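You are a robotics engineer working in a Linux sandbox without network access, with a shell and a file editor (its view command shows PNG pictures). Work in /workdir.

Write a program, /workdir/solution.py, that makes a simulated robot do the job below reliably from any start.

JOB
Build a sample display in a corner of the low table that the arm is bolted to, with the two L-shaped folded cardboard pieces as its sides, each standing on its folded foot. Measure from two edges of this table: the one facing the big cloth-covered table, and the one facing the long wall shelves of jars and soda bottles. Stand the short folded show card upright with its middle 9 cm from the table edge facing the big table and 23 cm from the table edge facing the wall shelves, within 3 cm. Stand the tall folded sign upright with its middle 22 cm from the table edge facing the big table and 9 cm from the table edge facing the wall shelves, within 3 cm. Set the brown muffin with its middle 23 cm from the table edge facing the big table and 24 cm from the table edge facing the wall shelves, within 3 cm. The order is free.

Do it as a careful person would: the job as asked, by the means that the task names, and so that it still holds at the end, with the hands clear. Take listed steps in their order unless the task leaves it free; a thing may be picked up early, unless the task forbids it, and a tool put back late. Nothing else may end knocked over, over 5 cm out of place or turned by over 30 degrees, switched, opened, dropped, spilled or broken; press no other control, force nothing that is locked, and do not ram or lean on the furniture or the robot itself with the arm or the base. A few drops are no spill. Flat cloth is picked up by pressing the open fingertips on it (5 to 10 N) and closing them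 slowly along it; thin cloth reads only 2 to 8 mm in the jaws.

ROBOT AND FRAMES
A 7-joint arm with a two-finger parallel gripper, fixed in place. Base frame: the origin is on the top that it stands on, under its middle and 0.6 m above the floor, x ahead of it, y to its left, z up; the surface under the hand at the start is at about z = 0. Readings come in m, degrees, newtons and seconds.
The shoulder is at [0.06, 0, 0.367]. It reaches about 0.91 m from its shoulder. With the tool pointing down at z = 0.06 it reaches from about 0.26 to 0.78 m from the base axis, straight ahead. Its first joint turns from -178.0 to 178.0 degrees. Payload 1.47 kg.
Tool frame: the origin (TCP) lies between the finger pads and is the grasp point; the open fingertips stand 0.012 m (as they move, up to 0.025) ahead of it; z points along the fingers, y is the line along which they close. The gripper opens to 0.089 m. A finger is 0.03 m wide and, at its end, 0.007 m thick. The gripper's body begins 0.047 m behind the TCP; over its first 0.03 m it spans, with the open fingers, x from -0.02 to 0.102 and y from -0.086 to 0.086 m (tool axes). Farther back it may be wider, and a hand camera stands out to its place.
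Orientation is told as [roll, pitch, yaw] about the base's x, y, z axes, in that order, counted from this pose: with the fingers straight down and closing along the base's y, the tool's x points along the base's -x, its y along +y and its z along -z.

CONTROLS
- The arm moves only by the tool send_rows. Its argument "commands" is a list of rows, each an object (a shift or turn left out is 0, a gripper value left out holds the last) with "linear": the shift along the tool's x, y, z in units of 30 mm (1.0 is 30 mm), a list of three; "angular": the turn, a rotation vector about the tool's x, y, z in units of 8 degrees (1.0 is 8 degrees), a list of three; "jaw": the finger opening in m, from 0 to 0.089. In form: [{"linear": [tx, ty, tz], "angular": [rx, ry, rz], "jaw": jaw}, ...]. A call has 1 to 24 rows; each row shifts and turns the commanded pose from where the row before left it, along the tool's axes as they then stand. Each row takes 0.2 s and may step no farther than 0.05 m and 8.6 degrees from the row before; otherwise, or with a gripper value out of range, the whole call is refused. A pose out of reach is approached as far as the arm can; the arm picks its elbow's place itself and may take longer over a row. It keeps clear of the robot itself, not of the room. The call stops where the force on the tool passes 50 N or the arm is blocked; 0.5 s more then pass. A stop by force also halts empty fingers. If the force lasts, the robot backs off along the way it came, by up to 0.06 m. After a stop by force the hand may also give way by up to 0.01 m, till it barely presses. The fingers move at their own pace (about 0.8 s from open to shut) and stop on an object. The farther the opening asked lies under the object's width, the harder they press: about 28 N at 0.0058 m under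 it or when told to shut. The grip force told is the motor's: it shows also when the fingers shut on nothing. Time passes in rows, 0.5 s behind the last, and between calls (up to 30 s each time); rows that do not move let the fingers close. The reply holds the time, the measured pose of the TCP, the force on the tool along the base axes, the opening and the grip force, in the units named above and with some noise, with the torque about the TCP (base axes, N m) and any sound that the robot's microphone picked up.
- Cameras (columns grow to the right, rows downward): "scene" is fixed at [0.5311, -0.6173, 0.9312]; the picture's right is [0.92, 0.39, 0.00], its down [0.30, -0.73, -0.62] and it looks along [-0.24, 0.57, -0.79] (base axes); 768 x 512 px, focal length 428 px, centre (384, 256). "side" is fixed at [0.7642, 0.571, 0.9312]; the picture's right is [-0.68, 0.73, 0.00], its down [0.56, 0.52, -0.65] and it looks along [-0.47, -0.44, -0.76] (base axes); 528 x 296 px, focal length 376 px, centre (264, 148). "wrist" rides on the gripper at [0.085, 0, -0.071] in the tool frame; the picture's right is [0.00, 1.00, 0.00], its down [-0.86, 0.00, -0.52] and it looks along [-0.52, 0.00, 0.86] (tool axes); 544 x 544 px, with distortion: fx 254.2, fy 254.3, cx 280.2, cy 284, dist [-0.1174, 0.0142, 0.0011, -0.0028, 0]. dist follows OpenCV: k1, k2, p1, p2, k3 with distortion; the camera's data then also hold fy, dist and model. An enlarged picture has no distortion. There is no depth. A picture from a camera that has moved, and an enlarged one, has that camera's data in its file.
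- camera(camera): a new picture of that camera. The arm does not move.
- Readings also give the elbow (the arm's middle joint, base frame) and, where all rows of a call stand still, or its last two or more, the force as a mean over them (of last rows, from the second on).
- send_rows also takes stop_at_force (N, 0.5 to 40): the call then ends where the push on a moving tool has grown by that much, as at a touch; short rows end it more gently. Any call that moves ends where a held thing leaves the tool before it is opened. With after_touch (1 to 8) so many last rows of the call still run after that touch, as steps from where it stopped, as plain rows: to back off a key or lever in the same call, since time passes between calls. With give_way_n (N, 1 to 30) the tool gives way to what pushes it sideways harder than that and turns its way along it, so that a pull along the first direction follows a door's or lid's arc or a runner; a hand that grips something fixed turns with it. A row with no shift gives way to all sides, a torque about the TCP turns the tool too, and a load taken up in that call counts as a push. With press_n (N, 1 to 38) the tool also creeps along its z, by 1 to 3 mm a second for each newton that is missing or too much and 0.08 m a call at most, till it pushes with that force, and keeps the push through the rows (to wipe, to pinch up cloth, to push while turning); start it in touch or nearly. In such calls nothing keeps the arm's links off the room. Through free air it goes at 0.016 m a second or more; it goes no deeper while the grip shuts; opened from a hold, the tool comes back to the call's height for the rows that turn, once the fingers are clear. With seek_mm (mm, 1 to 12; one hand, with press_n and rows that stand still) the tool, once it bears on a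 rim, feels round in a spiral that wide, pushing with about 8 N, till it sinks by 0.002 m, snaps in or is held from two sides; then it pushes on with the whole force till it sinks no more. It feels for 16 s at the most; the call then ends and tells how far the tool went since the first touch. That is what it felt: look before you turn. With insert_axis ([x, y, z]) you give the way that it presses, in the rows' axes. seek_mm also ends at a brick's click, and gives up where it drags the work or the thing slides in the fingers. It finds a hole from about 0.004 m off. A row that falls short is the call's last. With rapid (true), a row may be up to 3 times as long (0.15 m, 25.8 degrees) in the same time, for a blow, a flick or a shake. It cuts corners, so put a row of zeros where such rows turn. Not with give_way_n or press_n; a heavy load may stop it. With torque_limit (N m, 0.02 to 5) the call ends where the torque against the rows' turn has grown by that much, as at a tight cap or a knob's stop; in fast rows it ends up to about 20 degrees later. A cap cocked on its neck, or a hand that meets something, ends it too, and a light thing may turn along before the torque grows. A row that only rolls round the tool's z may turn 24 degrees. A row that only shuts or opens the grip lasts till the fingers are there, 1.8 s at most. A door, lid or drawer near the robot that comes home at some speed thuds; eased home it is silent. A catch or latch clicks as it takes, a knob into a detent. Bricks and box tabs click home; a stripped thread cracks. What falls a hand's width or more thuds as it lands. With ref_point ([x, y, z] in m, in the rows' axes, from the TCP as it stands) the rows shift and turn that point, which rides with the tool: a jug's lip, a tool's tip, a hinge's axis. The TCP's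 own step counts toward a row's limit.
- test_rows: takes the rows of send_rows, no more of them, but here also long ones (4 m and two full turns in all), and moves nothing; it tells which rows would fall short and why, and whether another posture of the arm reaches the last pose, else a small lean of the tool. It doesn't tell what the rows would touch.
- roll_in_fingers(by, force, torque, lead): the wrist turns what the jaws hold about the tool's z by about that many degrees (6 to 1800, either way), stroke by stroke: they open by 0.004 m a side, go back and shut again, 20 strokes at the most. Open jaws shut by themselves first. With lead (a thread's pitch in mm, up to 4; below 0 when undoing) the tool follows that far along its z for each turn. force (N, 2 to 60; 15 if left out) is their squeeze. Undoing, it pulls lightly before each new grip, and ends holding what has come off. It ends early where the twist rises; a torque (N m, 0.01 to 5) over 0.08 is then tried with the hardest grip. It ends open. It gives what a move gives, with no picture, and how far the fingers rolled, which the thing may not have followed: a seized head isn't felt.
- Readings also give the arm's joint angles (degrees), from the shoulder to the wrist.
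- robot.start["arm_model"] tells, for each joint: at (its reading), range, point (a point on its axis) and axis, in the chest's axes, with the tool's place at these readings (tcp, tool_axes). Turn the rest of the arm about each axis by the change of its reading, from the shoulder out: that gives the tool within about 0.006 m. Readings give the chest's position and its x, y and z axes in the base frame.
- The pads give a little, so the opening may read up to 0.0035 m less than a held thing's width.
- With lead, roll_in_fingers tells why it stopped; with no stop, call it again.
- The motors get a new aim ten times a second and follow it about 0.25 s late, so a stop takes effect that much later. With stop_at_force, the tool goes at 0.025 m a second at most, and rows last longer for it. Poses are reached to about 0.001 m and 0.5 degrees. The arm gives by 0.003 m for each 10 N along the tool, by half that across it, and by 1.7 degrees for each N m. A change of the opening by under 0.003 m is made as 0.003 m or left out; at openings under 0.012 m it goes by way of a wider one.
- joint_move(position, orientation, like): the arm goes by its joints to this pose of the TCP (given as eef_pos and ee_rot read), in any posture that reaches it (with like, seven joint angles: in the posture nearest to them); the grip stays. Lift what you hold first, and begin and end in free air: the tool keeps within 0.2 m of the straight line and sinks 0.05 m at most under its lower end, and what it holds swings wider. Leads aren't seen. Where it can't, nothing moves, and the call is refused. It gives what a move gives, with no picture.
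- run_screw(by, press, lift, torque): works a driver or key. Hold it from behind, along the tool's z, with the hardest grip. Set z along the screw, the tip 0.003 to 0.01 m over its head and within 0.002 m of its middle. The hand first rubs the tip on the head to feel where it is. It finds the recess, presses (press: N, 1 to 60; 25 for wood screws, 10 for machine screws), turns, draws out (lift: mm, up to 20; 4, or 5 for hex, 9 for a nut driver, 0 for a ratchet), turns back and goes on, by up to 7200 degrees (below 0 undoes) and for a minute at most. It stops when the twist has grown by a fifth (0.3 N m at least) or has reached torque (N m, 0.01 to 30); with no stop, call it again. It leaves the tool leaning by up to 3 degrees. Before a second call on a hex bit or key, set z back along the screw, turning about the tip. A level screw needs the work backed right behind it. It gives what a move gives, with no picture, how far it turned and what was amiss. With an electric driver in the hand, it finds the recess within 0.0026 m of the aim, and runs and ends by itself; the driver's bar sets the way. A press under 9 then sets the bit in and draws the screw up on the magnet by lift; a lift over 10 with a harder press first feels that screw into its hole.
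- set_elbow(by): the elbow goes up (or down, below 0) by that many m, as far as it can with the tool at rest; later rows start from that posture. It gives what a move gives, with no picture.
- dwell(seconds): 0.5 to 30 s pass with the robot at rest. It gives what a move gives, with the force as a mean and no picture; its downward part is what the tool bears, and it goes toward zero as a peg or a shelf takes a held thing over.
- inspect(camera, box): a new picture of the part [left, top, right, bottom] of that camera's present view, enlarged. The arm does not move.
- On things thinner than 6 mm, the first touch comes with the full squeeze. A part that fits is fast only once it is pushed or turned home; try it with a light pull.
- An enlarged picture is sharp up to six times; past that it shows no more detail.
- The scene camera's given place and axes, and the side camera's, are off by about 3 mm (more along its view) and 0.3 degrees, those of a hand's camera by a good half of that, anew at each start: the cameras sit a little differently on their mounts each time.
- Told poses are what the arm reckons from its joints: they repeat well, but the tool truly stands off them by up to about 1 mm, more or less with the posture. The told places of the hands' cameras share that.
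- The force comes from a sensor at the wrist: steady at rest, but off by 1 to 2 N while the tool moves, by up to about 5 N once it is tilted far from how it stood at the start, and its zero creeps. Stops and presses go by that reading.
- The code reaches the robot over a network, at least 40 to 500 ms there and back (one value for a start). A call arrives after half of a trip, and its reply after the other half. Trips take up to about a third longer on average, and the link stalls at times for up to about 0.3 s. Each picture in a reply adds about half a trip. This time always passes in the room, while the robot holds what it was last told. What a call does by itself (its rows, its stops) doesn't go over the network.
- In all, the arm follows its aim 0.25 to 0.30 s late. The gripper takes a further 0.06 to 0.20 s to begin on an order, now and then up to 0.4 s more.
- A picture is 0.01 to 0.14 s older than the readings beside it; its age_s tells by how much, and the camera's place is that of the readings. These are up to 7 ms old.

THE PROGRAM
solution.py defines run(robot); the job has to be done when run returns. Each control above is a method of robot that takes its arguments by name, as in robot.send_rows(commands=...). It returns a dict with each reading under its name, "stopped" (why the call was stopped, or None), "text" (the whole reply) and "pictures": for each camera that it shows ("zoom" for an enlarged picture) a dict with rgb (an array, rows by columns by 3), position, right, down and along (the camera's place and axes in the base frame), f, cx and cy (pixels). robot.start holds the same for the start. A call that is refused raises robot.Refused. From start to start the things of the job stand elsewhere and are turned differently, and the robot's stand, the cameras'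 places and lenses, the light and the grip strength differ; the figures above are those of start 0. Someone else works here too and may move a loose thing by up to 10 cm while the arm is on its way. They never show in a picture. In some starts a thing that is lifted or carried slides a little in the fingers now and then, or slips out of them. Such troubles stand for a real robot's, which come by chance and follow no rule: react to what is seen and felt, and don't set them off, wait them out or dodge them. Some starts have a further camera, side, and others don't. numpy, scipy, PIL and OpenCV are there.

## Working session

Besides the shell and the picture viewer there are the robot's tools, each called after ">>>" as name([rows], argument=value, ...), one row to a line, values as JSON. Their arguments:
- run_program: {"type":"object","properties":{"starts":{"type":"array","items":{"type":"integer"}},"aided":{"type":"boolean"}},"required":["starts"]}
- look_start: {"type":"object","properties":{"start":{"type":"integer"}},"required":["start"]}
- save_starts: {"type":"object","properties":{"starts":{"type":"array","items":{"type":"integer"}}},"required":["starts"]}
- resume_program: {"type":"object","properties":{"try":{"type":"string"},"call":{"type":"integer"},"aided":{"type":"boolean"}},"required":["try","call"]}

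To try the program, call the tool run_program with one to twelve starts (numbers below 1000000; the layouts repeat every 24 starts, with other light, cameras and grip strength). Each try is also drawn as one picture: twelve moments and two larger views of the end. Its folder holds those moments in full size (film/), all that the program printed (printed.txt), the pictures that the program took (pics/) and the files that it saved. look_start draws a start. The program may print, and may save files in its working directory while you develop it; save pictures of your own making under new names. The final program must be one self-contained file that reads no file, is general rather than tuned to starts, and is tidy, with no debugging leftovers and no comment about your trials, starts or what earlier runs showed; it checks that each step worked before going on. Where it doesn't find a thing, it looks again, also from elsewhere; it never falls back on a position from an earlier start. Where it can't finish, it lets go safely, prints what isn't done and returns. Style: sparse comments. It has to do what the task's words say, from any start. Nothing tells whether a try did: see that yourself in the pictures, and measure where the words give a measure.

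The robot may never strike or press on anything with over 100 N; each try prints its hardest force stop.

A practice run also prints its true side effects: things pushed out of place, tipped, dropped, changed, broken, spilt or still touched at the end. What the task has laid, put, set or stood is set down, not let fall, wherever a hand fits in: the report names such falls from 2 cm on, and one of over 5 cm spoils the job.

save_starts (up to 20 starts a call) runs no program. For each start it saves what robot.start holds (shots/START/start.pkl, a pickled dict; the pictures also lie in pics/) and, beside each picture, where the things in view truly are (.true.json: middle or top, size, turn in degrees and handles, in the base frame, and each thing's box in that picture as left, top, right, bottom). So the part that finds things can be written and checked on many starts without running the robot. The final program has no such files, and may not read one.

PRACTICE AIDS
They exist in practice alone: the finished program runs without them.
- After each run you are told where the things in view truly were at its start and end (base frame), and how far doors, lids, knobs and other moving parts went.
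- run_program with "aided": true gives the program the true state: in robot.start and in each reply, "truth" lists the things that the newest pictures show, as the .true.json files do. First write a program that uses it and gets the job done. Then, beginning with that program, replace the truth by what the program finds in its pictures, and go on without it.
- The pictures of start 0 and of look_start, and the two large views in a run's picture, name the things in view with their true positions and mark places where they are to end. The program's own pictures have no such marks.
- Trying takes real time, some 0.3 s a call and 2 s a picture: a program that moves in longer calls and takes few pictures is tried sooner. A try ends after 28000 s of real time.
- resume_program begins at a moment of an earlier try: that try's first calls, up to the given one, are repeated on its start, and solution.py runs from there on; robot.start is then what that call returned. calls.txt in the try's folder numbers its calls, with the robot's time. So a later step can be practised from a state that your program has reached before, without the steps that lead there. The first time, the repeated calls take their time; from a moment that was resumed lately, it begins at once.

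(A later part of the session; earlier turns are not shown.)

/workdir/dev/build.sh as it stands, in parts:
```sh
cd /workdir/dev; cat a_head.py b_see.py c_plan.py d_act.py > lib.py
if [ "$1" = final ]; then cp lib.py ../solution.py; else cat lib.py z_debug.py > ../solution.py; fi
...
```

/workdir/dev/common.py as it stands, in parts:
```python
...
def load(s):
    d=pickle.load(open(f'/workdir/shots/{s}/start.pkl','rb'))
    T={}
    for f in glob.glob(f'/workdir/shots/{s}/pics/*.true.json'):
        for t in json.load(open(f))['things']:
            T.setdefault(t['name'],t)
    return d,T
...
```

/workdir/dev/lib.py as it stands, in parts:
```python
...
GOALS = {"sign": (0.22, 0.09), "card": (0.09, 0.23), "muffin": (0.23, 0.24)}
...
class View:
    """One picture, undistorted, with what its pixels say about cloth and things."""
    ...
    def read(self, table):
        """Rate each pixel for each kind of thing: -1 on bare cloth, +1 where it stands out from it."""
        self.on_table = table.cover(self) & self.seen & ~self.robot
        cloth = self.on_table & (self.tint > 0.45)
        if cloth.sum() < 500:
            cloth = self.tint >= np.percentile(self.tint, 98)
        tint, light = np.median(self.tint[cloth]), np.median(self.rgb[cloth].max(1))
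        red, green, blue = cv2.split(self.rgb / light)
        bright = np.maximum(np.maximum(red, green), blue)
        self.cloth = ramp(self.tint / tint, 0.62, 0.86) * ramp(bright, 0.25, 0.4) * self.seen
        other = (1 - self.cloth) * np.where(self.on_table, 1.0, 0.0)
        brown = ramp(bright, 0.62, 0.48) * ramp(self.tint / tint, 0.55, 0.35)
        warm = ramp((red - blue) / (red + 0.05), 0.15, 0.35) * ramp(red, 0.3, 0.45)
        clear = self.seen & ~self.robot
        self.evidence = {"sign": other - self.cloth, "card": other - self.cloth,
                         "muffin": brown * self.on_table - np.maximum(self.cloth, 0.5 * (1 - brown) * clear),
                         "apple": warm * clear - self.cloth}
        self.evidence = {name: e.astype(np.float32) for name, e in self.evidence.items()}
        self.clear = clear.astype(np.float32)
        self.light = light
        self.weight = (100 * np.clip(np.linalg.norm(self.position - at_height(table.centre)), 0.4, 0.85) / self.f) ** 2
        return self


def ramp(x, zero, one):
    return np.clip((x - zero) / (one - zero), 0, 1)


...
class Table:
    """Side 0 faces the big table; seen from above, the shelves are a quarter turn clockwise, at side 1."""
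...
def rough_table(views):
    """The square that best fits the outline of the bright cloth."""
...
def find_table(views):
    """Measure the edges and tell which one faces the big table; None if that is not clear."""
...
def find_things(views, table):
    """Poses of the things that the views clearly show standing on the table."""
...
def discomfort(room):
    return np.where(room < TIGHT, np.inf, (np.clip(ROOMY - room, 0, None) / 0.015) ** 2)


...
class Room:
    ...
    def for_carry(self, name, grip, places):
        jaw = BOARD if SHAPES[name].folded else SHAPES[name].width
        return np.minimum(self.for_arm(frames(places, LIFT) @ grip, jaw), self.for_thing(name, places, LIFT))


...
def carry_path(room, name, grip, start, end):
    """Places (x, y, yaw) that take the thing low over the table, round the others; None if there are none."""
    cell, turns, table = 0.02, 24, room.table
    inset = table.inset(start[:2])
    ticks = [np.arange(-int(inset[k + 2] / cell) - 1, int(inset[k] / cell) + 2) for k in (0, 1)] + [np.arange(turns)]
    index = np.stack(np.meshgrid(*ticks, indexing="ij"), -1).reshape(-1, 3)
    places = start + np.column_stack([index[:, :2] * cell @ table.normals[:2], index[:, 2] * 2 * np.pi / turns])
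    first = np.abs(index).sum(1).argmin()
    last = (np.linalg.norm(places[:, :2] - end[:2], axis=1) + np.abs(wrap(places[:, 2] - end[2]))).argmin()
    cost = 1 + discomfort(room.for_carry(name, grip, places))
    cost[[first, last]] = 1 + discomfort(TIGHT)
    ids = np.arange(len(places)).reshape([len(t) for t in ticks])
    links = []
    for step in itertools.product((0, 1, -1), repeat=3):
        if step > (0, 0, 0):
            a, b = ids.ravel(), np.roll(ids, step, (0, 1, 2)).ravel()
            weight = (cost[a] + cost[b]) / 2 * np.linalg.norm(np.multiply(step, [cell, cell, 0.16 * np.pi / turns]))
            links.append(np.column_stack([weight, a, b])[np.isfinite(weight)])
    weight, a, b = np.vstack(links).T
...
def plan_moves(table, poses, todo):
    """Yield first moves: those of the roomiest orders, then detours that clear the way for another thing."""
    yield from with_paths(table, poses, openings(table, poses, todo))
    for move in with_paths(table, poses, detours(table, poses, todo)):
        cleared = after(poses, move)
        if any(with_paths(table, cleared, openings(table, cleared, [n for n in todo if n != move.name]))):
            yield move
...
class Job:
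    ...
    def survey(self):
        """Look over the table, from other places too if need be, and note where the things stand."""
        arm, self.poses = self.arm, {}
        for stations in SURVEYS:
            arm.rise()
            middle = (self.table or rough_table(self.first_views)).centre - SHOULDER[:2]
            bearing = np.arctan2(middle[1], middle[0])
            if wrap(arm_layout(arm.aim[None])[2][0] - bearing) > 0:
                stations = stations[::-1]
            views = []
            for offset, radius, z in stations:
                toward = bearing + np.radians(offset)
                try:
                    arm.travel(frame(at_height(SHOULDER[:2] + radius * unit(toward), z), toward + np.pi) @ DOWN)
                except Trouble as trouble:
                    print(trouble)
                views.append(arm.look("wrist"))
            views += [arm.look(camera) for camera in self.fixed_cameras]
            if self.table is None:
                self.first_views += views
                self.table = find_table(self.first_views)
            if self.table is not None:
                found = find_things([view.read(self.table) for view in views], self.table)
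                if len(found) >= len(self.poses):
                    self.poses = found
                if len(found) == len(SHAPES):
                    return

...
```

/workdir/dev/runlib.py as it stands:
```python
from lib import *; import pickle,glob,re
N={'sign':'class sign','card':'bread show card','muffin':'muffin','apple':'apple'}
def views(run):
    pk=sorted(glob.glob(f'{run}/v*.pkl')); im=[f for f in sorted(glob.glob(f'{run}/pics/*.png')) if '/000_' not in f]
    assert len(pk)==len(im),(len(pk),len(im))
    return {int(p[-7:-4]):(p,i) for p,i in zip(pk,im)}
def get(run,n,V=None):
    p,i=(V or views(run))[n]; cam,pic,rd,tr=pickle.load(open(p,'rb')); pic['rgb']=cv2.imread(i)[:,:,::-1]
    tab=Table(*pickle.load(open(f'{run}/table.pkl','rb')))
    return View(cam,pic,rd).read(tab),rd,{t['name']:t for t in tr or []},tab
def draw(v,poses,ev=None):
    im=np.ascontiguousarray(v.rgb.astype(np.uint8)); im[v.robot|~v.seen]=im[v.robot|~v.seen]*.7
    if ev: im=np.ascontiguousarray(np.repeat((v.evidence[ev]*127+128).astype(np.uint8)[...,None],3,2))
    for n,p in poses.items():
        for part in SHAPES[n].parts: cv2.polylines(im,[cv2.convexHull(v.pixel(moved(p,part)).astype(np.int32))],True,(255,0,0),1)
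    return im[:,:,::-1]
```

```bash
cd /workdir/dev; python3 - <<'E'
s=open('c_plan.py').read()
old='''    cost = 1 + discomfort(room.for_carry(name, grip, places))
'''
new='''    batches = np.array_split(places, len(places) // 1500 + 1)
    cost = 1 + discomfort(np.concatenate([room.for_carry(name, grip, batch) for batch in batches]))
'''
assert old in s
open('c_plan.py','w').write(s.replace(old,new))
E
cat a_head.py b_see.py c_plan.py d_act.py > lib.py; python3 t_mem.py
cat > t_mem2.py <<'E'
import resource,time,tracemalloc,sys
from runlib import *
rss=lambda: round(resource.getrusage(resource.RUSAGE_SELF).ru_maxrss/1024)
def mark(s):
    c,p=tracemalloc.get_traced_memory(); print(s,'now',round(c/2**20),'peak',round(p/2**20),'rss',rss(),f'{time.time()-t0:.1f}s'); tracemalloc.reset_peak()
run='../runs/012_start2'; V=views(run); tracemalloc.start(); t0=time.time()
def view(n):
    p,i=V[n]; cam,pic,rd,tr=pickle.load(open(p,'rb')); pic['rgb']=cv2.imread(i)[:,:,::-1]; return View(cam,pic,rd)
first=[view(n) for n in (4,9,10)]; mark('start views')
rough_table(first); mark('rough')
vs=[view(n) for n in (4,6,8,9,10)]; mark('survey views')
tab=find_table(first+vs); mark('table')
[v.read(tab) for v in vs]; mark('read')
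P=find_things(vs,tab); mark('things')
m=next(plan_moves(tab,P,list(GOALS))); mark('plan')
E
python3 t_mem2.py
```

```text
after import 83.9140625
[0.49       0.16       4.71238898] [0.35 0.29 0.  ]
1.7812259197235107 [[0.22, 0.19, -1.57], [0.22, 0.05, -1.57], [0.28, -0.01, -1.57], [0.4, -0.01, -1.57], [0.46, 0.07, -1.57], [0.49, 0.16, -1.57]] peak MB 19.11273765563965 105.3359375
start views now 22 peak 27 rss 119 0.1s
rough now 22 peak 29 rss 122 0.3s
survey views now 65 peak 70 rss 167 0.5s
table now 65 peak 83 rss 180 1.1s
read now 114 peak 146 rss 267 1.5s
things now 114 peak 137 rss 267 9.5s
plan now 114 peak 126 rss 267 10.7s
```

```bash
cd /workdir/dev; cp lib.py /tmp/lib_old.py; python3 - <<'E'
s=open('b_see.py').read()
old=s[s.index("        other = (1 - self.cloth) * np.where"):s.index("        self.light = light")]
new='''        self.clear = (self.seen & ~self.robot).astype(np.float32)
        board = (1 - self.cloth) * self.on_table - self.cloth
        brown = ramp(bright, 0.62, 0.48) * ramp(self.tint / tint, 0.55, 0.35)
        warm = ramp((red - blue) / (red + 0.05), 0.15, 0.35) * ramp(red, 0.3, 0.45)
        self.evidence = {"sign": board, "card": board,
                         "muffin": brown * self.on_table - np.maximum(self.cloth, 0.5 * (1 - brown) * self.clear),
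                         "apple": warm * self.clear - self.cloth}
'''
s=s.replace(old,new)
open('b_see.py','w').write(s)
s=open('d_act.py').read()
old='''            if self.table is not None:
                found ='''
new='''            if self.table is not None:
                self.first_views.clear()
                found ='''
assert old in s
open('d_act.py','w').write(s.replace(old,new))
E
cat a_head.py b_see.py c_plan.py d_act.py > lib.py; diff /tmp/lib_old.py lib.py; python3 t_mem2.py
cat > t_same.py <<'E'
import sys; sys.path.insert(0,'/tmp')
import lib_old
from runlib import *
for run in ('../runs/012_start2','../runs/011_start140'):
    V=views(run); tab=Table(*pickle.load(open(f'{run}/table.pkl','rb'))); worst=0
    for n in list(V)[:14]:
        p,i=V[n]; cam,pic,rd,tr=pickle.load(open(p,'rb')); pic['rgb']=cv2.imread(i)[:,:,::-1]
        a,b=View(cam,pic,rd).read(tab),lib_old.View(cam,pic,rd).read(tab)
        for k in a.evidence:
            assert a.evidence[k].dtype==np.float32; worst=max(worst,np.abs(a.evidence[k]-b.evidence[k]).max())
        assert (a.clear==b.clear).all()
    print(run,worst)
E
python3 t_same.py; python3 t_plan.py
```

```text
244c244,245
<         other = (1 - self.cloth) * np.where(self.on_table, 1.0, 0.0)
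---
>         self.clear = (self.seen & ~self.robot).astype(np.float32)
>         board = (1 - self.cloth) * self.on_table - self.cloth
247,252c248,250
<         clear = self.seen & ~self.robot
<         self.evidence = {"sign": other - self.cloth, "card": other - self.cloth,
<                          "muffin": brown * self.on_table - np.maximum(self.cloth, 0.5 * (1 - brown) * clear),
<                          "apple": warm * clear - self.cloth}
<         self.evidence = {name: e.astype(np.float32) for name, e in self.evidence.items()}
<         self.clear = clear.astype(np.float32)
---
>         self.evidence = {"sign": board, "card": board,
>                          "muffin": brown * self.on_table - np.maximum(self.cloth, 0.5 * (1 - brown) * self.clear),
>                          "apple": warm * self.clear - self.cloth}
874a873
>                 self.first_views.clear()
start views now 22 peak 27 rss 118 0.1s
rough now 22 peak 29 rss 122 0.3s
survey views now 65 peak 70 rss 163 0.4s
table now 65 peak 83 rss 178 1.0s
read now 106 peak 142 rss 259 1.4s
things now 106 peak 129 rss 259 9.3s
plan now 106 peak 118 rss 259 10.5s
../runs/012_start2 0
../runs/011_start140 0
0  | muff t0 v50,50 c47 n2 L0.24 | sign t0 v33,50 c27 n5 L0.67 | card t0 v50,50 c48 n6 L0.72 2.7s
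1  | muff t-24 v50,50 c48 n2 L0.29 | sign t0 v50,50 c44 n5 L0.60 | card t0 v50,50 c40 n6 L0.67 2.6s
2  | muff t-24 v48,50 c40 n2 L0.25 | sign t0 v50,45 c19 n7 L0.55 | card t0 v50,47 c43 n5 L0.62 2.8s
3  | muff t0 v50,50 c50 n2 L0.08 | sign t0 v50,45 c44 n5 L0.51 | card t0 v50,47 c41 n8 L0.71 3.0s
4  | sign t0 v50,50 c43 n6 L0.59 | muff t0 v50,49 c50 n2 L0.14 | card t0 v50,50 c45 n8 L0.66 3.0s
5  | card t0 v50,50 c50 n2 L0.19 | muff t0 v50,42 c48 n2 L0.23 | sign t0 v50,50 c32 n5 L0.75 2.4s
6  | muff t0 v50,50 c50 n2 L0.19 | sign t15 v50,50 c48 n5 L0.58 | card t0 v50,25 c45 n6 L0.72 2.6s
7  | sign t0 v50,47 c44 n5 L0.62 | card t0 v50,50 c50 n2 L0.29 | muff t-12 v32,45 c31 n2 L0.30 2.7s
8  | muff t0 v50,50 c50 n2 L0.15 | card t0 v50,50 c47 n3 L0.39 | sign t0 v50,50 c47 n5 L0.74 2.4s
9  | card t0 v50,50 c50 n2 L0.26 | muff t-12 v47,50 c45 n2 L0.27 | sign t0 v50,50 c27 n7 L0.65 3.2s
10  | sign t0 v50,45 c21 n6 L0.55 | muff t0 v50,50 c50 n2 L0.13 | card t0 v50,47 c44 n6 L0.67 2.8s
11  | card t0 v50,47 c50 n2 L0.30 | sign t0 v50,45 c46 n3 L0.34 | muff t0 v35,46 c42 n2 L0.33 2.5s
12  | muff t-12 v50,50 c50 n2 L0.29 | sign t0 v50,29 c44 n5 L0.69 | card t0 v50,34 c41 n7 L0.53 2.9s
13  | muff t0 v50,50 c50 n2 L0.08 | card t0 v50,34 c50 n3 L0.29 | sign t0 v50,29 c43 n5 L0.78 2.5s
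14  | muff t-32 v30,49 c12 n5 L0.49 | sign t0 v50,50 c42 n5 L0.37 | card t0 v35,50 c40 n4 L0.48 2.8s
15  | card t0 v50,47 c50 n2 L0.30 | muff t0 v50,42 c50 n2 L0.16 | sign t0 v50,45 c32 n9 L0.63 2.8s
16  | muff t-24 v50,50 c48 n3 L0.37 | sign t0 v50,43 c43 n5 L0.40 | card t0 v50,50 c45 n6 L0.65 2.6s
17  | sign t15 v50,50 c50 n2 L0.34 | muff t-32 v30,50 c18 n2 L0.36 | card t0 v20,28 c21 n5 L0.54 2.5s
18  | muff t-12 v50,50 c50 n2 L0.24 | card t0 v50,50 c48 n4 L0.30 | sign t0 v50,27 c49 n6 L0.65 2.4s
19  | muff t-12 v50,50 c50 n2 L0.27 | sign t0 v50,45 c44 n5 L0.47 | card t0 v50,47 c50 n6 L0.74 2.8s
20  | muff t0 v45,50 c50 n2 L0.21 | sign t0 v48,45 c43 n4 L0.51 | card t0 v50,47 c47 n5 L0.58 2.6s
21  | muff t-32 v38,49 c18 n7 L0.51 | card t0 v50,46 c43 n4 L0.43 | sign t0 v50,50 c40 n6 L0.54 2.9s
22  | muff t0 v50,50 c50 n2 L0.16 | sign t0 v35,50 c35 n5 L0.64 | card t0 v50,50 c47 n5 L0.73 2.6s
23  | muff t0 v50,50 c50 n2 L0.12 | sign t0 v50,45 c34 n5 L0.63 | card t0 v50,47 c46 n6 L0.70 2.8s
```

>>> run_program(starts=[276,277,278,279,280,281,282,283,284,285,286,287], aided=false)

```text
start 276: the program ran to its end; ended at 200 s after 139 calls; force stops 0; side effects: none; picture: runs/015_start276/film.png
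truly, at the start (base frame, m): bread show card middle [0.379, -0.102, 0.099], turned 171.0 degrees; low side table top [0.339, 0.028, 0.0], turned -135.0 degrees; class sign middle [0.221, 0.335, 0.153], turned -135.0 degrees; muffin middle [0.242, 0.121, 0.025], turned 9.0 degrees; recipe sheet middle [0.76, 0.501, 0.37], its own corners [[0.776, 0.676, 0.355], [0.588, 0.47, 0.343], [0.743, 0.326, 0.382], [0.932, 0.531, 0.392]], 100% lying open; lunch box middle [0.769, 0.497, 0.317], turned -133.0 degrees; blue lunch box lid middle [0.766, 0.504, 0.355], turned -133.0 degrees; pink lunch box lid middle [0.771, 0.501, 0.29], turned -136.0 degrees; lunch box middle [0.77, 0.497, 0.269], turned -136.0 degrees; purple lunch box lid middle [0.772, 0.501, 0.241], turned -134.0 degrees; lunch box middle [0.771, 0.497, 0.221], turned -134.0 degrees; green lunch box lid middle [0.773, 0.501, 0.193], turned -137.0 degrees; lunch box middle [0.773, 0.497, 0.173], turned -137.0 degrees; napkin dispenser middle [0.563, 0.705, 0.244], turned -140.0 degrees
truly, at the end (base frame, m): bread show card middle [0.622, 0.137, 0.099], turned -45.0 degrees; low side table top [0.339, 0.028, 0.0], turned -135.0 degrees; class sign middle [0.634, -0.057, 0.153], turned -135.0 degrees; muffin middle [0.519, 0.041, 0.024]
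Done: the tall sign stands 22.3 cm from the big table's side and 9.1 cm from the shelves' side.
Done: the short show card stands 9.3 cm from the big table's side and 23.5 cm from the shelves' side.
Done: the muffin stands 23.3 cm from the big table's side and 24.1 cm from the shelves' side.

start 277: the program ran to its end; ended at 208 s after 137 calls; force stops 0; side effects: none; picture: runs/015_start277/film.png
truly, at the start (base frame, m): bread show card middle [0.598, -0.107, 0.099], turned -148.0 degrees; low side table top [0.339, 0.028, 0.0], turned -135.0 degrees; class sign middle [0.335, 0.433, 0.153], turned -135.0 degrees; muffin middle [0.446, 0.058, 0.025], turned 87.0 degrees; lunch box middle [0.769, 0.497, 0.317], turned -133.0 degrees; recipe sheet middle [0.76, 0.501, 0.37], its own corners [[0.776, 0.676, 0.355], [0.588, 0.47, 0.343], [0.743, 0.326, 0.382], [0.932, 0.531, 0.392]], 100% lying open; blue lunch box lid middle [0.766, 0.504, 0.355], turned -133.0 degrees; lunch box middle [0.77, 0.497, 0.269], turned -136.0 degrees; pink lunch box lid middle [0.771, 0.501, 0.29], turned -136.0 degrees; purple lunch box lid middle [0.772, 0.501, 0.241], turned -134.0 degrees; lunch box middle [0.771, 0.497, 0.221], turned -134.0 degrees; green lunch box lid middle [0.773, 0.501, 0.193], turned -137.0 degrees
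truly, at the end (base frame, m): bread show card middle [0.629, 0.139, 0.099], turned -45.0 degrees; low side table top [0.339, 0.028, 0.0], turned -135.0 degrees; class sign middle [0.643, -0.045, 0.153], turned -135.0 degrees; muffin middle [0.524, 0.046, 0.024]
truly, parts that move: napkin dispenser front turns from 0 (shut) to 85 (open) degrees: -0 at the start, -0 to -0 on the way, -0 at the end
Done: the tall sign stands 21.2 cm from the big table's side and 9.4 cm from the shelves' side.
Done: the short show card stands 9.0 cm from the big table's side and 23.3 cm from the shelves' side.
Done: the muffin stands 22.9 cm from the big table's side and 24.3 cm from the shelves' side.

start 278: the program ran to its end; ended at 261 s after 169 calls; force stops 0; side effects: none; picture: runs/015_start278/film.png
truly, at the start (base frame, m): bread show card middle [0.28, -0.111, 0.099], turned -33.0 degrees; low side table top [0.304, -0.007, 0.0], turned -135.0 degrees; class sign middle [0.464, 0.178, 0.153], turned -135.0 degrees; muffin middle [0.158, 0.232, 0.025], turned 58.0 degrees; recipe sheet middle [0.724, 0.465, 0.37], its own corners [[0.741, 0.64, 0.355], [0.552, 0.435, 0.343], [0.708, 0.29, 0.382], [0.896, 0.495, 0.392]], 100% lying open; blue lunch box lid middle [0.731, 0.468, 0.355], turned -133.0 degrees; lunch box middle [0.733, 0.462, 0.317], turned -133.0 degrees; pink lunch box lid middle [0.735, 0.465, 0.29], turned -136.0 degrees; lunch box middle [0.735, 0.462, 0.269], turned -136.0 degrees; purple lunch box lid middle [0.736, 0.465, 0.241], turned -134.0 degrees; lunch box middle [0.736, 0.462, 0.221], turned -134.0 degrees
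truly, at the end (base frame, m): bread show card middle [0.595, 0.099, 0.099], turned -45.0 degrees; low side table top [0.304, -0.007, 0.0], turned -135.0 degrees; class sign middle [0.603, -0.088, 0.153], turned -135.0 degrees; muffin middle [0.487, 0.007, 0.024]
the muffin no longer sits in the fingers as it was taken; looking again
Done: the tall sign stands 21.5 cm from the big table's side and 9.2 cm from the shelves' side.
Done: the short show card stands 8.9 cm from the big table's side and 22.8 cm from the shelves' side.
Done: the muffin stands 23.1 cm from the big table's side and 24.0 cm from the shelves' side.

start 279: the program ran to its end; ended at 257 s after 183 calls; force stops 0; side effects: none; picture: runs/015_start279/film.png
truly, at the start (base frame, m): bread show card middle [0.41, 0.278, 0.099], turned -149.0 degrees; low side table top [0.22, 0.21, 0.0], turned -90.0 degrees; class sign middle [0.047, 0.32, 0.153], turned -90.0 degrees; muffin middle [0.253, 0.218, 0.025], turned 31.0 degrees; napkin dispenser middle [-0.1, 0.846, 0.244], turned -95.0 degrees; lunch box middle [0.192, 0.845, 0.317], turned -88.0 degrees; lunch box middle [0.193, 0.846, 0.269], turned -91.0 degrees; pink lunch box lid middle [0.191, 0.849, 0.29], turned -91.0 degrees; recipe sheet middle [0.183, 0.841, 0.37], its own corners [[0.072, 0.977, 0.355], [0.083, 0.698, 0.343], [0.295, 0.705, 0.382], [0.284, 0.984, 0.392]], 100% lying open; blue lunch box lid middle [0.186, 0.848, 0.355], turned -88.0 degrees; purple lunch box lid middle [0.192, 0.85, 0.241], turned -89.0 degrees; lunch box middle [0.194, 0.847, 0.221], turned -89.0 degrees; spare pink lid middle [0.185, 0.848, 0.365], turned -88.0 degrees; green lunch box lid middle [0.193, 0.851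, 0.193], turned -92.0 degrees; lunch box middle [0.195, 0.848, 0.173], turned -92.0 degrees; napkin dispenser front middle [-0.164, 0.852, 0.239], turned to -0.0 degrees (shut 0.0, open 85.0)
truly, at the end (base frame, m): bread show card middle [0.353, 0.486, 0.099], turned 0.0 degrees; low side table top [0.22, 0.21, 0.0], turned -90.0 degrees; class sign middle [0.493, 0.36, 0.153], turned -90.0 degrees; muffin middle [0.344, 0.346, 0.024]; recipe sheet middle [0.183, 0.841, 0.37], its own corners [[0.072, 0.977, 0.355], [0.083, 0.698, 0.343], [0.295, 0.705, 0.382], [0.284, 0.984, 0.392]], 100% lying open
truly, parts that move: napkin dispenser front turns from 0 (shut) to 85 (open) degrees: -0 at the start, -0 to -0 on the way, -0 at the end
the muffin is no longer where it was; looking again
the sign no longer sits in the fingers as it was taken; looking again
Done: the tall sign stands 22.1 cm from the big table's side and 9.2 cm from the shelves' side.
Done: the short show card stands 9.4 cm from the big table's side and 23.0 cm from the shelves' side.
Done: the muffin stands 23.5 cm from the big table's side and 23.9 cm from the shelves' side.

start 280: the program ran to its end; ended at 233 s after 138 calls; force stops 0; side effects: none; picture: runs/015_start280/film.png
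truly, at the start (base frame, m): bread show card middle [0.218, -0.394, 0.099], turned 54.0 degrees; low side table top [0.26, -0.17, 0.0], turned 180.0 degrees; class sign middle [0.517, -0.12, 0.153], turned 180.0 degrees; muffin middle [0.246, 0.036, 0.025], turned 70.0 degrees
truly, at the end (base frame, m): bread show card middle [0.541, -0.305, 0.099], turned -90.0 degrees; low side table top [0.26, -0.17, 0.0], turned 180.0 degrees; class sign middle [0.41, -0.442, 0.153], turned 180.0 degrees; muffin middle [0.399, -0.288, 0.024]
Done: the tall sign stands 22.1 cm from the big table's side and 8.7 cm from the shelves' side.
Done: the short show card stands 8.7 cm from the big table's side and 22.5 cm from the shelves' side.
Done: the muffin stands 23.0 cm from the big table's side and 24.3 cm from the shelves' side.

start 281: the program ran to its end; ended at 246 s after 170 calls; force stops 0; side effects: none; picture: runs/015_start281/film.png
truly, at the start (base frame, m): bread show card middle [0.109, -0.21, 0.099], turned -104.0 degrees; low side table top [0.26, -0.22, 0.0], turned 180.0 degrees; class sign middle [0.431, -0.147, 0.153], turned 180.0 degrees; muffin middle [0.176, -0.059, 0.025], turned 106.0 degrees
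truly, at the end (base frame, m): bread show card middle [0.54, -0.35, 0.099], turned -90.0 degrees; low side table top [0.26, -0.22, 0.0], turned 180.0 degrees; class sign middle [0.413, -0.488, 0.153], turned 180.0 degrees; muffin middle [0.4, -0.342, 0.024]
the card no longer sits in the fingers as it was taken; looking again
Done: the tall sign stands 21.8 cm from the big table's side and 9.3 cm from the shelves' side.
Done: the short show card stands 8.9 cm from the big table's side and 23.0 cm from the shelves' side.
Done: the muffin stands 22.9 cm from the big table's side and 23.9 cm from the shelves' side.

start 282: the program ran to its end; ended at 245 s after 153 calls; force stops 0; side effects: none; picture: runs/015_start282/film.png
truly, at the start (base frame, m): bread show card middle [0.308, -0.501, 0.099], turned 0.0 degrees; low side table top [0.21, -0.22, 0.0], turned -180.0 degrees; class sign middle [0.49, -0.137, 0.153], turned -180.0 degrees; muffin middle [0.248, -0.121, 0.025], turned 132.0 degrees; apple middle [-0.05, -0.524, 0.033], turned 180.0 degrees
truly, at the end (base frame, m): bread show card middle [0.494, -0.349, 0.099], turned -90.0 degrees; low side table top [0.21, -0.22, 0.0], turned -180.0 degrees; class sign middle [0.364, -0.492, 0.153], turned -180.0 degrees; muffin middle [0.353, -0.338, 0.024]; recipe sheet middle [0.841, -0.183, 0.37], its own corners [[0.977, -0.071, 0.355], [0.698, -0.083, 0.343], [0.706, -0.295, 0.382], [0.984, -0.284, 0.392]], 100% lying open; blue lunch box lid middle [0.848, -0.186, 0.355], turned -178.0 degrees; lunch box middle [0.845, -0.192, 0.317], turned -178.0 degrees
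the muffin is no longer where it was; looking again
Done: the tall sign stands 21.8 cm from the big table's side and 8.8 cm from the shelves' side.
Done: the short show card stands 8.8 cm from the big table's side and 23.1 cm from the shelves' side.
Done: the muffin stands 22.9 cm from the big table's side and 24.3 cm from the shelves' side.

start 283: the program ran to its end; ended at 315 s after 206 calls; force stops 0; side effects: none; picture: runs/015_start283/film.png
truly, at the start (base frame, m): bread show card middle [0.374, -0.08, 0.099], turned -140.0 degrees; low side table top [0.22, 0.21, 0.0], turned -90.0 degrees; class sign middle [0.155, 0.378, 0.153], turned -90.0 degrees; muffin middle [0.286, 0.089, 0.025], turned -130.0 degrees
truly, at the end (base frame, m): bread show card middle [0.35, 0.493, 0.099], turned 0.0 degrees; low side table top [0.22, 0.21, 0.0], turned -90.0 degrees; class sign middle [0.492, 0.361, 0.153], turned -90.0 degrees; muffin middle [0.34, 0.351, 0.024]
the card no longer sits in the fingers as it was taken; looking again
the card no longer sits in the fingers as it was taken; looking again
Done: the tall sign stands 22.0 cm from the big table's side and 8.8 cm from the shelves' side.
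Done: the short show card stands 8.7 cm from the big table's side and 23.2 cm from the shelves' side.
Done: the muffin stands 22.9 cm from the big table's side and 24.2 cm from the shelves' side.

start 284: the program ran to its end; ended at 250 s after 168 calls; force stops 0; side effects: none; picture: runs/015_start284/film.png
truly, at the start (base frame, m): bread show card middle [0.312, 0.072, 0.099], turned -158.0 degrees; low side table top [0.22, 0.21, 0.0], turned -90.0 degrees; class sign middle [0.06, 0.505, 0.153], turned -90.0 degrees; muffin middle [0.485, 0.208, 0.025], turned -124.0 degrees; apple middle [0.52, -0.05, 0.033], turned -90.0 degrees
truly, at the end (base frame, m): bread show card middle [0.346, 0.486, 0.099], turned 0.0 degrees; low side table top [0.22, 0.21, 0.0], turned -90.0 degrees; class sign middle [0.486, 0.357, 0.153], turned -90.0 degrees; muffin middle [0.335, 0.345, 0.024]
the card no longer sits in the fingers as it was taken; looking again
Done: the tall sign stands 22.0 cm from the big table's side and 9.0 cm from the shelves' side.
Done: the short show card stands 9.1 cm from the big table's side and 23.0 cm from the shelves' side.
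Done: the muffin stands 23.4 cm from the big table's side and 24.1 cm from the shelves' side.

start 285: the program ran to its end; ended at 210 s after 140 calls; force stops 0; side effects: none; picture: runs/015_start285/film.png
truly, at the start (base frame, m): bread show card middle [0.452, -0.03, 0.099], turned 72.0 degrees; low side table top [0.22, 0.01, 0.0], turned -90.0 degrees; class sign middle [0.224, 0.189, 0.153], turned -90.0 degrees; muffin middle [0.129, -0.172, 0.025], turned -14.0 degrees; lunch box middle [0.192, 0.645, 0.317], turned -88.0 degrees; lunch box middle [0.193, 0.646, 0.269], turned -91.0 degrees; pink lunch box lid middle [0.191, 0.649, 0.29], turned -91.0 degrees; purple lunch box lid middle [0.192, 0.65, 0.241], turned -89.0 degrees; recipe sheet middle [0.183, 0.641, 0.37], its own corners [[0.072, 0.777, 0.355], [0.083, 0.498, 0.343], [0.295, 0.505, 0.382], [0.284, 0.784, 0.392]], 100% lying open; lunch box middle [0.194, 0.647, 0.221], turned -89.0 degrees; green lunch box lid middle [0.193, 0.651, 0.193], turned -92.0 degrees; lunch box middle [0.195, 0.648, 0.173], turned -92.0 degrees; napkin dispenser middle [-0.1, 0.646, 0.244], turned -95.0 degrees
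truly, at the end (base frame, m): bread show card middle [0.349, 0.289, 0.099], turned 0.0 degrees; low side table top [0.22, 0.01, 0.0], turned -90.0 degrees; class sign middle [0.491, 0.163, 0.153], turned -90.0 degrees; muffin middle [0.336, 0.147, 0.024]
Done: the tall sign stands 21.7 cm from the big table's side and 8.8 cm from the shelves' side.
Done: the short show card stands 8.9 cm from the big table's side and 23.1 cm from the shelves' side.
Done: the muffin stands 23.2 cm from the big table's side and 24.3 cm from the shelves' side.

start 286: the program ran to its end; ended at 300 s after 177 calls; force stops 0; side effects: none; picture: runs/015_start286/film.png
truly, at the start (base frame, m): bread show card middle [0.286, -0.406, 0.099], turned -97.0 degrees; low side table top [0.269, -0.042, 0.0], turned -135.0 degrees; class sign middle [0.289, 0.374, 0.153], turned -135.0 degrees; muffin middle [0.428, 0.127, 0.025], turned -121.0 degrees; recipe sheet middle [0.689, 0.43, 0.37], its own corners [[0.706, 0.605, 0.355], [0.517, 0.4, 0.343], [0.672, 0.255, 0.382], [0.861, 0.46, 0.392]], 100% lying open; lunch box middle [0.698, 0.426, 0.317], turned -133.0 degrees; blue lunch box lid middle [0.695, 0.433, 0.355], turned -133.0 degrees; spare pink lid middle [0.695, 0.434, 0.365], turned -133.0 degrees; pink lunch box lid middle [0.7, 0.43, 0.29], turned -136.0 degrees; lunch box middle [0.699, 0.427, 0.269], turned -136.0 degrees; purple lunch box lid middle [0.701, 0.43, 0.241], turned -134.0 degrees; lunch box middle [0.701, 0.427, 0.221], turned -134.0 degrees; napkin dispenser middle [0.492, 0.634, 0.244], turned -140.0 degrees; green lunch box lid middle [0.703, 0.43, 0.193], turned -137.0 degrees; lunch box middle [0.702, 0.427, 0.173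], turned -137.0 degrees; napkin dispenser front middle [0.451, 0.683, 0.239], turned to -0.0 degrees (shut 0.0, open 85.0)
truly, at the end (base frame, m): bread show card middle [0.557, 0.063, 0.099], turned -45.0 degrees; low side table top [0.269, -0.042, 0.0], turned -135.0 degrees; class sign middle [0.569, -0.128, 0.153], turned -135.0 degrees; muffin middle [0.455, -0.029, 0.024]
truly, parts that move: napkin dispenser front turns from 0 (shut) to 85 (open) degrees: -0 at the start, -0 to -0 on the way, -0 at the end
the sign no longer sits in the fingers as it was taken; looking again
Done: the tall sign stands 22.1 cm from the big table's side and 8.8 cm from the shelves' side.
Done: the short show card stands 9.4 cm from the big table's side and 23.1 cm from the shelves' side.
Done: the muffin stands 23.1 cm from the big table's side and 23.9 cm from the shelves' side.

start 287: the program ran to its end; ended at 284 s after 192 calls; force stops 0; side effects: none; picture: runs/015_start287/film.png
truly, at the start (base frame, m): bread show card middle [0.432, 0.033, 0.099], turned 180.0 degrees; low side table top [0.22, 0.21, 0.0], turned -90.0 degrees; class sign middle [-0.003, 0.322, 0.153], turned -90.0 degrees; muffin middle [0.337, 0.233, 0.025], turned 45.0 degrees; apple middle [0.48, -0.112, 0.033], turned -90.0 degrees
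truly, at the end (base frame, m): bread show card middle [0.35, 0.491, 0.099], turned 0.0 degrees; low side table top [0.22, 0.21, 0.0], turned -90.0 degrees; class sign middle [0.493, 0.363, 0.153], turned -90.0 degrees; muffin middle [0.34, 0.352, 0.024]
the muffin is no longer where it was; looking again
the sign no longer sits in the fingers as it was taken; looking again
the card no longer sits in the fingers as it was taken; looking again
Done: the tall sign stands 21.8 cm from the big table's side and 9.0 cm from the shelves' side.
Done: the short show card stands 9.0 cm from the big table's side and 23.3 cm from the shelves' side.
Done: the muffin stands 22.9 cm from the big table's side and 24.3 cm from the shelves' side.
```

>>> run_program(starts=[264,265,266,267,268,269,270,271,272,273,274,275], aided=false)

```text
start 264: the program ran to its end; ended at 202 s after 139 calls; force stops 0; side effects: none; picture: runs/016_start264/film.png
truly, at the start (base frame, m): bread show card middle [0.272, -0.261, 0.099], turned 78.0 degrees; low side table top [0.304, -0.007, 0.0], turned -135.0 degrees; class sign middle [0.298, 0.437, 0.153], turned -135.0 degrees; muffin middle [0.502, -0.231, 0.025], turned 177.0 degrees
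truly, at the end (base frame, m): bread show card middle [0.599, 0.096, 0.099], turned -45.0 degrees; low side table top [0.304, -0.007, 0.0], turned -135.0 degrees; class sign middle [0.602, -0.094, 0.153], turned -135.0 degrees; muffin middle [0.486, 0.008, 0.024]
truly, parts that move: napkin dispenser front turns from 0 (shut) to 85 (open) degrees: -0 at the start, -0 to -0 on the way, -0 at the end
Done: the tall sign stands 22.0 cm from the big table's side and 8.6 cm from the shelves' side.
Done: the short show card stands 8.6 cm from the big table's side and 22.3 cm from the shelves' side.
Done: the muffin stands 23.1 cm from the big table's side and 24.0 cm from the shelves' side.

start 265: the program ran to its end; ended at 220 s after 144 calls; force stops 0; side effects: none; picture: runs/016_start265/film.png
truly, at the start (base frame, m): bread show card middle [0.419, -0.324, 0.099], turned -1.0 degrees; low side table top [0.304, -0.007, 0.0], turned -135.0 degrees; class sign middle [0.268, 0.292, 0.153], turned -135.0 degrees; muffin middle [0.211, 0.076, 0.025], turned 21.0 degrees; apple middle [0.199, -0.269, 0.033], turned -135.0 degrees
truly, at the end (base frame, m): bread show card middle [0.594, 0.105, 0.099], turned -45.0 degrees; low side table top [0.304, -0.007, 0.0], turned -135.0 degrees; class sign middle [0.604, -0.087, 0.153], turned -135.0 degrees; muffin middle [0.489, 0.014, 0.024]
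Done: the tall sign stands 21.8 cm from the big table's side and 8.8 cm from the shelves' side.
Done: the short show card stands 8.9 cm from the big table's side and 23.1 cm from the shelves' side.
Done: the muffin stands 22.9 cm from the big table's side and 24.3 cm from the shelves' side.

start 266: the program ran to its end; ended at 206 s after 136 calls; force stops 0; side effects: none; picture: runs/016_start266/film.png
truly, at the start (base frame, m): bread show card middle [0.412, 0.023, 0.099], turned 105.0 degrees; low side table top [0.22, 0.21, 0.0], turned -90.0 degrees; class sign middle [0.121, 0.307, 0.153], turned -90.0 degrees; muffin middle [0.202, 0.142, 0.025], turned 51.0 degrees; recipe sheet middle [0.183, 0.841, 0.37], its own corners [[0.071, 0.977, 0.355], [0.083, 0.698, 0.343], [0.295, 0.706, 0.382], [0.284, 0.984, 0.392]], 100% lying open; lunch box middle [0.192, 0.845, 0.317], turned -88.0 degrees; pink lunch box lid middle [0.191, 0.849, 0.29], turned -91.0 degrees; lunch box middle [0.193, 0.846, 0.269], turned -91.0 degrees; purple lunch box lid middle [0.192, 0.85, 0.241], turned -89.0 degrees; lunch box middle [0.194, 0.847, 0.221], turned -89.0 degrees; green lunch box lid middle [0.193, 0.851, 0.193], turned -92.0 degrees; lunch box middle [0.195, 0.848, 0.173], turned -92.0 degrees; dip tub lid middle [0.23, 0.889, 0.335], turned -87.0 degrees; dip tub middle [0.23, 0.889, 0.312], turned -87.0 degrees
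truly, at the end (base frame, m): bread show card middle [0.35, 0.492, 0.099], turned 0.0 degrees; low side table top [0.22, 0.21, 0.0], turned -90.0 degrees; class sign middle [0.494, 0.36, 0.153], turned -90.0 degrees; muffin middle [0.343, 0.352, 0.024]
Done: the tall sign stands 22.3 cm from the big table's side and 8.8 cm from the shelves' side.
Done: the short show card stands 9.0 cm from the big table's side and 23.1 cm from the shelves' side.
Done: the muffin stands 23.2 cm from the big table's side and 23.8 cm from the shelves' side.

start 267: the program ran to its end; ended at 276 s after 203 calls; force stops 0; side effects: none; picture: runs/016_start267/film.png
truly, at the start (base frame, m): bread show card middle [0.521, 0.145, 0.099], turned 140.0 degrees; low side table top [0.22, 0.21, 0.0], turned -90.0 degrees; class sign middle [0.083, 0.402, 0.153], turned -90.0 degrees; muffin middle [0.266, 0.314, 0.025], turned 32.0 degrees; apple middle [0.48, -0.011, 0.033], turned -90.0 degrees
truly, at the end (base frame, m): bread show card middle [0.351, 0.491, 0.099], turned 0.0 degrees; low side table top [0.22, 0.21, 0.0], turned -90.0 degrees; class sign middle [0.491, 0.36, 0.153], turned -90.0 degrees; muffin middle [0.34, 0.35, 0.024]
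the muffin no longer sits in the fingers as it was taken; looking again
the muffin no longer sits in the fingers as it was taken; looking again
the card no longer sits in the fingers as it was taken; looking again
Done: the tall sign stands 22.1 cm from the big table's side and 9.1 cm from the shelves' side.
Done: the short show card stands 8.9 cm from the big table's side and 23.1 cm from the shelves' side.
Done: the muffin stands 23.0 cm from the big table's side and 24.1 cm from the shelves' side.

start 268: the program ran to its end; ended at 218 s after 141 calls; force stops 0; side effects: none; picture: runs/016_start268/film.png
truly, at the start (base frame, m): bread show card middle [0.477, 0.092, 0.099], turned -169.0 degrees; low side table top [0.22, 0.16, 0.0], turned -90.0 degrees; class sign middle [0.078, 0.33, 0.153], turned -110.0 degrees; muffin middle [0.212, 0.34, 0.025], turned -82.0 degrees; apple middle [0.344, -0.1, 0.033], turned -90.0 degrees
truly, at the end (base frame, m): bread show card middle [0.347, 0.439, 0.099], turned 0.0 degrees; low side table top [0.22, 0.16, 0.0], turned -90.0 degrees; class sign middle [0.491, 0.311, 0.153], turned -90.0 degrees; muffin middle [0.338, 0.298, 0.024]
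Done: the tall sign stands 21.7 cm from the big table's side and 9.3 cm from the shelves' side.
Done: the short show card stands 9.0 cm from the big table's side and 23.5 cm from the shelves' side.
Done: the muffin stands 23.3 cm from the big table's side and 24.5 cm from the shelves' side.

start 269: the program ran to its end; ended at 192 s after 134 calls; force stops 0; side effects: none; picture: runs/016_start269/film.png
truly, at the start (base frame, m): bread show card middle [0.492, -0.021, 0.099], turned -116.0 degrees; low side table top [0.304, -0.007, 0.0], turned -135.0 degrees; class sign middle [0.242, 0.386, 0.156], turned -138.0 degrees; muffin middle [0.313, 0.146, 0.025], turned 66.0 degrees
truly, at the end (base frame, m): bread show card middle [0.601, 0.091, 0.099], turned -45.0 degrees; low side table top [0.304, -0.007, 0.0], turned -135.0 degrees; class sign middle [0.602, -0.096, 0.153], turned -135.0 degrees; muffin middle [0.488, 0.007, 0.024]; recipe sheet middle [0.724, 0.465, 0.37], its own corners [[0.741, 0.64, 0.355], [0.552, 0.435, 0.343], [0.708, 0.29, 0.382], [0.896, 0.495, 0.392]], 100% lying open
truly, parts that move: napkin dispenser front turns from 0 (shut) to 85 (open) degrees: -0 at the start, -0 to -0 on the way, -0 at the end
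Done: the tall sign stands 22.1 cm from the big table's side and 8.8 cm from the shelves' side.
Done: the short show card stands 8.9 cm from the big table's side and 22.3 cm from the shelves' side.
Done: the muffin stands 22.9 cm from the big table's side and 24.1 cm from the shelves' side.

start 270: the program ran to its end; ended at 235 s after 160 calls; force stops 0; side effects: none; picture: runs/016_start270/film.png
truly, at the start (base frame, m): bread show card middle [0.51, 0.165, 0.099], turned 136.0 degrees; low side table top [0.22, 0.26, 0.0], turned -90.0 degrees; class sign middle [0.035, 0.44, 0.153], turned -90.0 degrees; muffin middle [0.27, 0.224, 0.025], turned 116.0 degrees
truly, at the end (base frame, m): bread show card middle [0.35, 0.541, 0.099], turned 0.0 degrees; low side table top [0.22, 0.26, 0.0], turned -90.0 degrees; class sign middle [0.492, 0.411, 0.153], turned -90.0 degrees; muffin middle [0.339, 0.4, 0.024]
the muffin is no longer where it was; looking again
Done: the tall sign stands 22.1 cm from the big table's side and 8.7 cm from the shelves' side.
Done: the short show card stands 9.0 cm from the big table's side and 23.0 cm from the shelves' side.
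Done: the muffin stands 23.0 cm from the big table's side and 24.3 cm from the shelves' side.

start 271: the program ran to its end; ended at 267 s after 171 calls; force stops 0; side effects: none; picture: runs/016_start271/film.png
truly, at the start (base frame, m): bread show card middle [0.253, -0.317, 0.099], turned 109.0 degrees; low side table top [0.16, -0.22, 0.0], turned 180.0 degrees; class sign middle [0.316, 0.048, 0.153], turned -178.0 degrees; muffin middle [0.227, -0.097, 0.025], turned -53.0 degrees; apple middle [-0.1, -0.356, 0.033], turned 180.0 degrees
truly, at the end (base frame, m): bread show card middle [0.442, -0.349, 0.099], turned -90.0 degrees; low side table top [0.16, -0.22, 0.0], turned 180.0 degrees; class sign middle [0.317, -0.486, 0.153], turned 180.0 degrees; muffin middle [0.304, -0.337, 0.024]; recipe sheet middle [0.791, -0.183, 0.37], its own corners [[0.927, -0.072, 0.355], [0.648, -0.083, 0.343], [0.655, -0.296, 0.382], [0.934, -0.284, 0.392]], 100% lying open; blue lunch box lid middle [0.798, -0.186, 0.355], turned -178.0 degrees; lunch box middle [0.795, -0.192, 0.317], turned -178.0 degrees; pink lunch box lid middle [0.799, -0.191, 0.29], turned 179.0 degrees
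the sign no longer sits in the fingers as it was taken; looking again
Done: the tall sign stands 21.6 cm from the big table's side and 9.2 cm from the shelves' side.
Done: the short show card stands 8.9 cm from the big table's side and 23.0 cm from the shelves' side.
Done: the muffin stands 22.7 cm from the big table's side and 24.2 cm from the shelves' side.

start 272: the program ran to its end; ended at 197 s after 139 calls; force stops 0; side effects: none; picture: runs/016_start272/film.png
truly, at the start (base frame, m): bread show card middle [0.564, -0.168, 0.1], turned 121.0 degrees; low side table top [0.304, -0.007, 0.0], turned -135.0 degrees; class sign middle [0.296, 0.359, 0.153], turned -135.0 degrees; muffin middle [0.407, 0.128, 0.025], turned 107.0 degrees; apple middle [0.24, -0.311, 0.033], turned -135.0 degrees
truly, at the end (base frame, m): bread show card middle [0.591, 0.098, 0.099], turned -45.0 degrees; low side table top [0.304, -0.007, 0.0], turned -135.0 degrees; class sign middle [0.589, -0.096, 0.153], turned -135.0 degrees; muffin middle [0.488, 0.008, 0.024]; recipe sheet middle [0.724, 0.465, 0.37], its own corners [[0.741, 0.64, 0.355], [0.553, 0.435, 0.343], [0.708, 0.29, 0.382], [0.897, 0.495, 0.392]], 100% lying open; lunch box middle [0.733, 0.462, 0.317], turned -133.0 degrees
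the sign no longer sits in the fingers as it was taken; looking again
Done: the tall sign stands 23.1 cm from the big table's side and 9.7 cm from the shelves' side.
Done: the short show card stands 9.3 cm from the big table's side and 23.2 cm from the shelves' side.
Done: the muffin stands 22.9 cm from the big table's side and 24.2 cm from the shelves' side.

start 273: the program ran to its end; ended at 190 s after 131 calls; force stops 0; side effects: none; picture: runs/016_start273/film.png
truly, at the start (base frame, m): bread show card middle [0.289, 0.183, 0.099], turned -43.0 degrees; low side table top [0.17, 0.16, 0.0], turned -90.0 degrees; class sign middle [0.021, 0.315, 0.153], turned -90.0 degrees; muffin middle [0.266, 0.033, 0.025], turned 20.0 degrees; lunch box middle [0.143, 0.796, 0.269], turned -91.0 degrees; pink lunch box lid middle [0.141, 0.799, 0.29], turned -91.0 degrees; recipe sheet middle [0.133, 0.791, 0.37], its own corners [[0.022, 0.927, 0.355], [0.033, 0.648, 0.343], [0.245, 0.655, 0.382], [0.234, 0.934, 0.392]], 100% lying open; purple lunch box lid middle [0.142, 0.8, 0.241], turned -89.0 degrees; lunch box middle [0.144, 0.797, 0.221], turned -89.0 degrees
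truly, at the end (base frame, m): bread show card middle [0.297, 0.446, 0.099], turned 0.0 degrees; low side table top [0.17, 0.16, 0.0], turned -90.0 degrees; class sign middle [0.44, 0.311, 0.153], turned -90.0 degrees; muffin middle [0.285, 0.306, 0.024]; recipe sheet middle [0.133, 0.791, 0.37], its own corners [[0.022, 0.927, 0.355], [0.033, 0.648, 0.343], [0.245, 0.655, 0.382], [0.234, 0.934, 0.392]], 100% lying open; blue lunch box lid middle [0.136, 0.798, 0.355], turned -88.0 degrees; lunch box middle [0.142, 0.795, 0.317], turned -88.0 degrees; pink lunch box lid middle [0.141, 0.799, 0.29], turned -91.0 degrees; lunch box middle [0.143, 0.796, 0.269], turned -91.0 degrees
Done: the tall sign stands 22.2 cm from the big table's side and 8.8 cm from the shelves' side.
Done: the short show card stands 8.6 cm from the big table's side and 23.0 cm from the shelves' side.
Done: the muffin stands 22.6 cm from the big table's side and 24.2 cm from the shelves' side.

start 274: the program ran to its end; ended at 308 s after 166 calls; force stops 0; side effects: none; picture: runs/016_start274/film.png
truly, at the start (base frame, m): bread show card middle [0.5, 0.058, 0.099], turned -48.0 degrees; low side table top [0.22, 0.21, 0.0], turned -90.0 degrees; class sign middle [0.183, 0.162, 0.153], turned -90.0 degrees; muffin middle [0.293, 0.225, 0.025], turned -152.0 degrees
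truly, at the end (base frame, m): bread show card middle [0.35, 0.485, 0.099], turned 0.0 degrees; low side table top [0.22, 0.21, 0.0], turned -90.0 degrees; class sign middle [0.492, 0.357, 0.153], turned -90.0 degrees; muffin middle [0.341, 0.344, 0.024]
the card no longer sits in the fingers as it was taken; looking again
Done: the tall sign stands 22.2 cm from the big table's side and 9.0 cm from the shelves' side.
Done: the short show card stands 9.3 cm from the big table's side and 23.0 cm from the shelves' side.
Done: the muffin stands 23.3 cm from the big table's side and 24.1 cm from the shelves' side.

start 275: the program ran to its end; ended at 307 s after 183 calls; force stops 0; side effects: none; picture: runs/016_start275/film.png
truly, at the start (base frame, m): bread show card middle [0.514, 0.267, 0.099], turned 87.0 degrees; low side table top [0.22, 0.21, 0.0], turned -90.0 degrees; class sign middle [0.155, 0.334, 0.153], turned -90.0 degrees; muffin middle [0.016, 0.309, 0.025], turned -127.0 degrees; apple middle [0.379, -0.05, 0.033], turned -90.0 degrees
truly, at the end (base frame, m): bread show card middle [0.351, 0.49, 0.099], turned 0.0 degrees; low side table top [0.22, 0.21, 0.0], turned -90.0 degrees; class sign middle [0.491, 0.358, 0.153], turned -90.0 degrees; muffin middle [0.344, 0.35, 0.024]; recipe sheet middle [0.183, 0.841, 0.37], its own corners [[0.072, 0.977, 0.355], [0.083, 0.698, 0.343], [0.295, 0.705, 0.382], [0.284, 0.984, 0.392]], 100% lying open
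the card no longer sits in the fingers as it was taken; looking again
the muffin is no longer where it was; looking again
Done: the tall sign stands 22.2 cm from the big table's side and 9.0 cm from the shelves' side.
Done: the short show card stands 8.8 cm from the big table's side and 23.0 cm from the shelves' side.
Done: the muffin stands 23.0 cm from the big table's side and 23.8 cm from the shelves' side.
```

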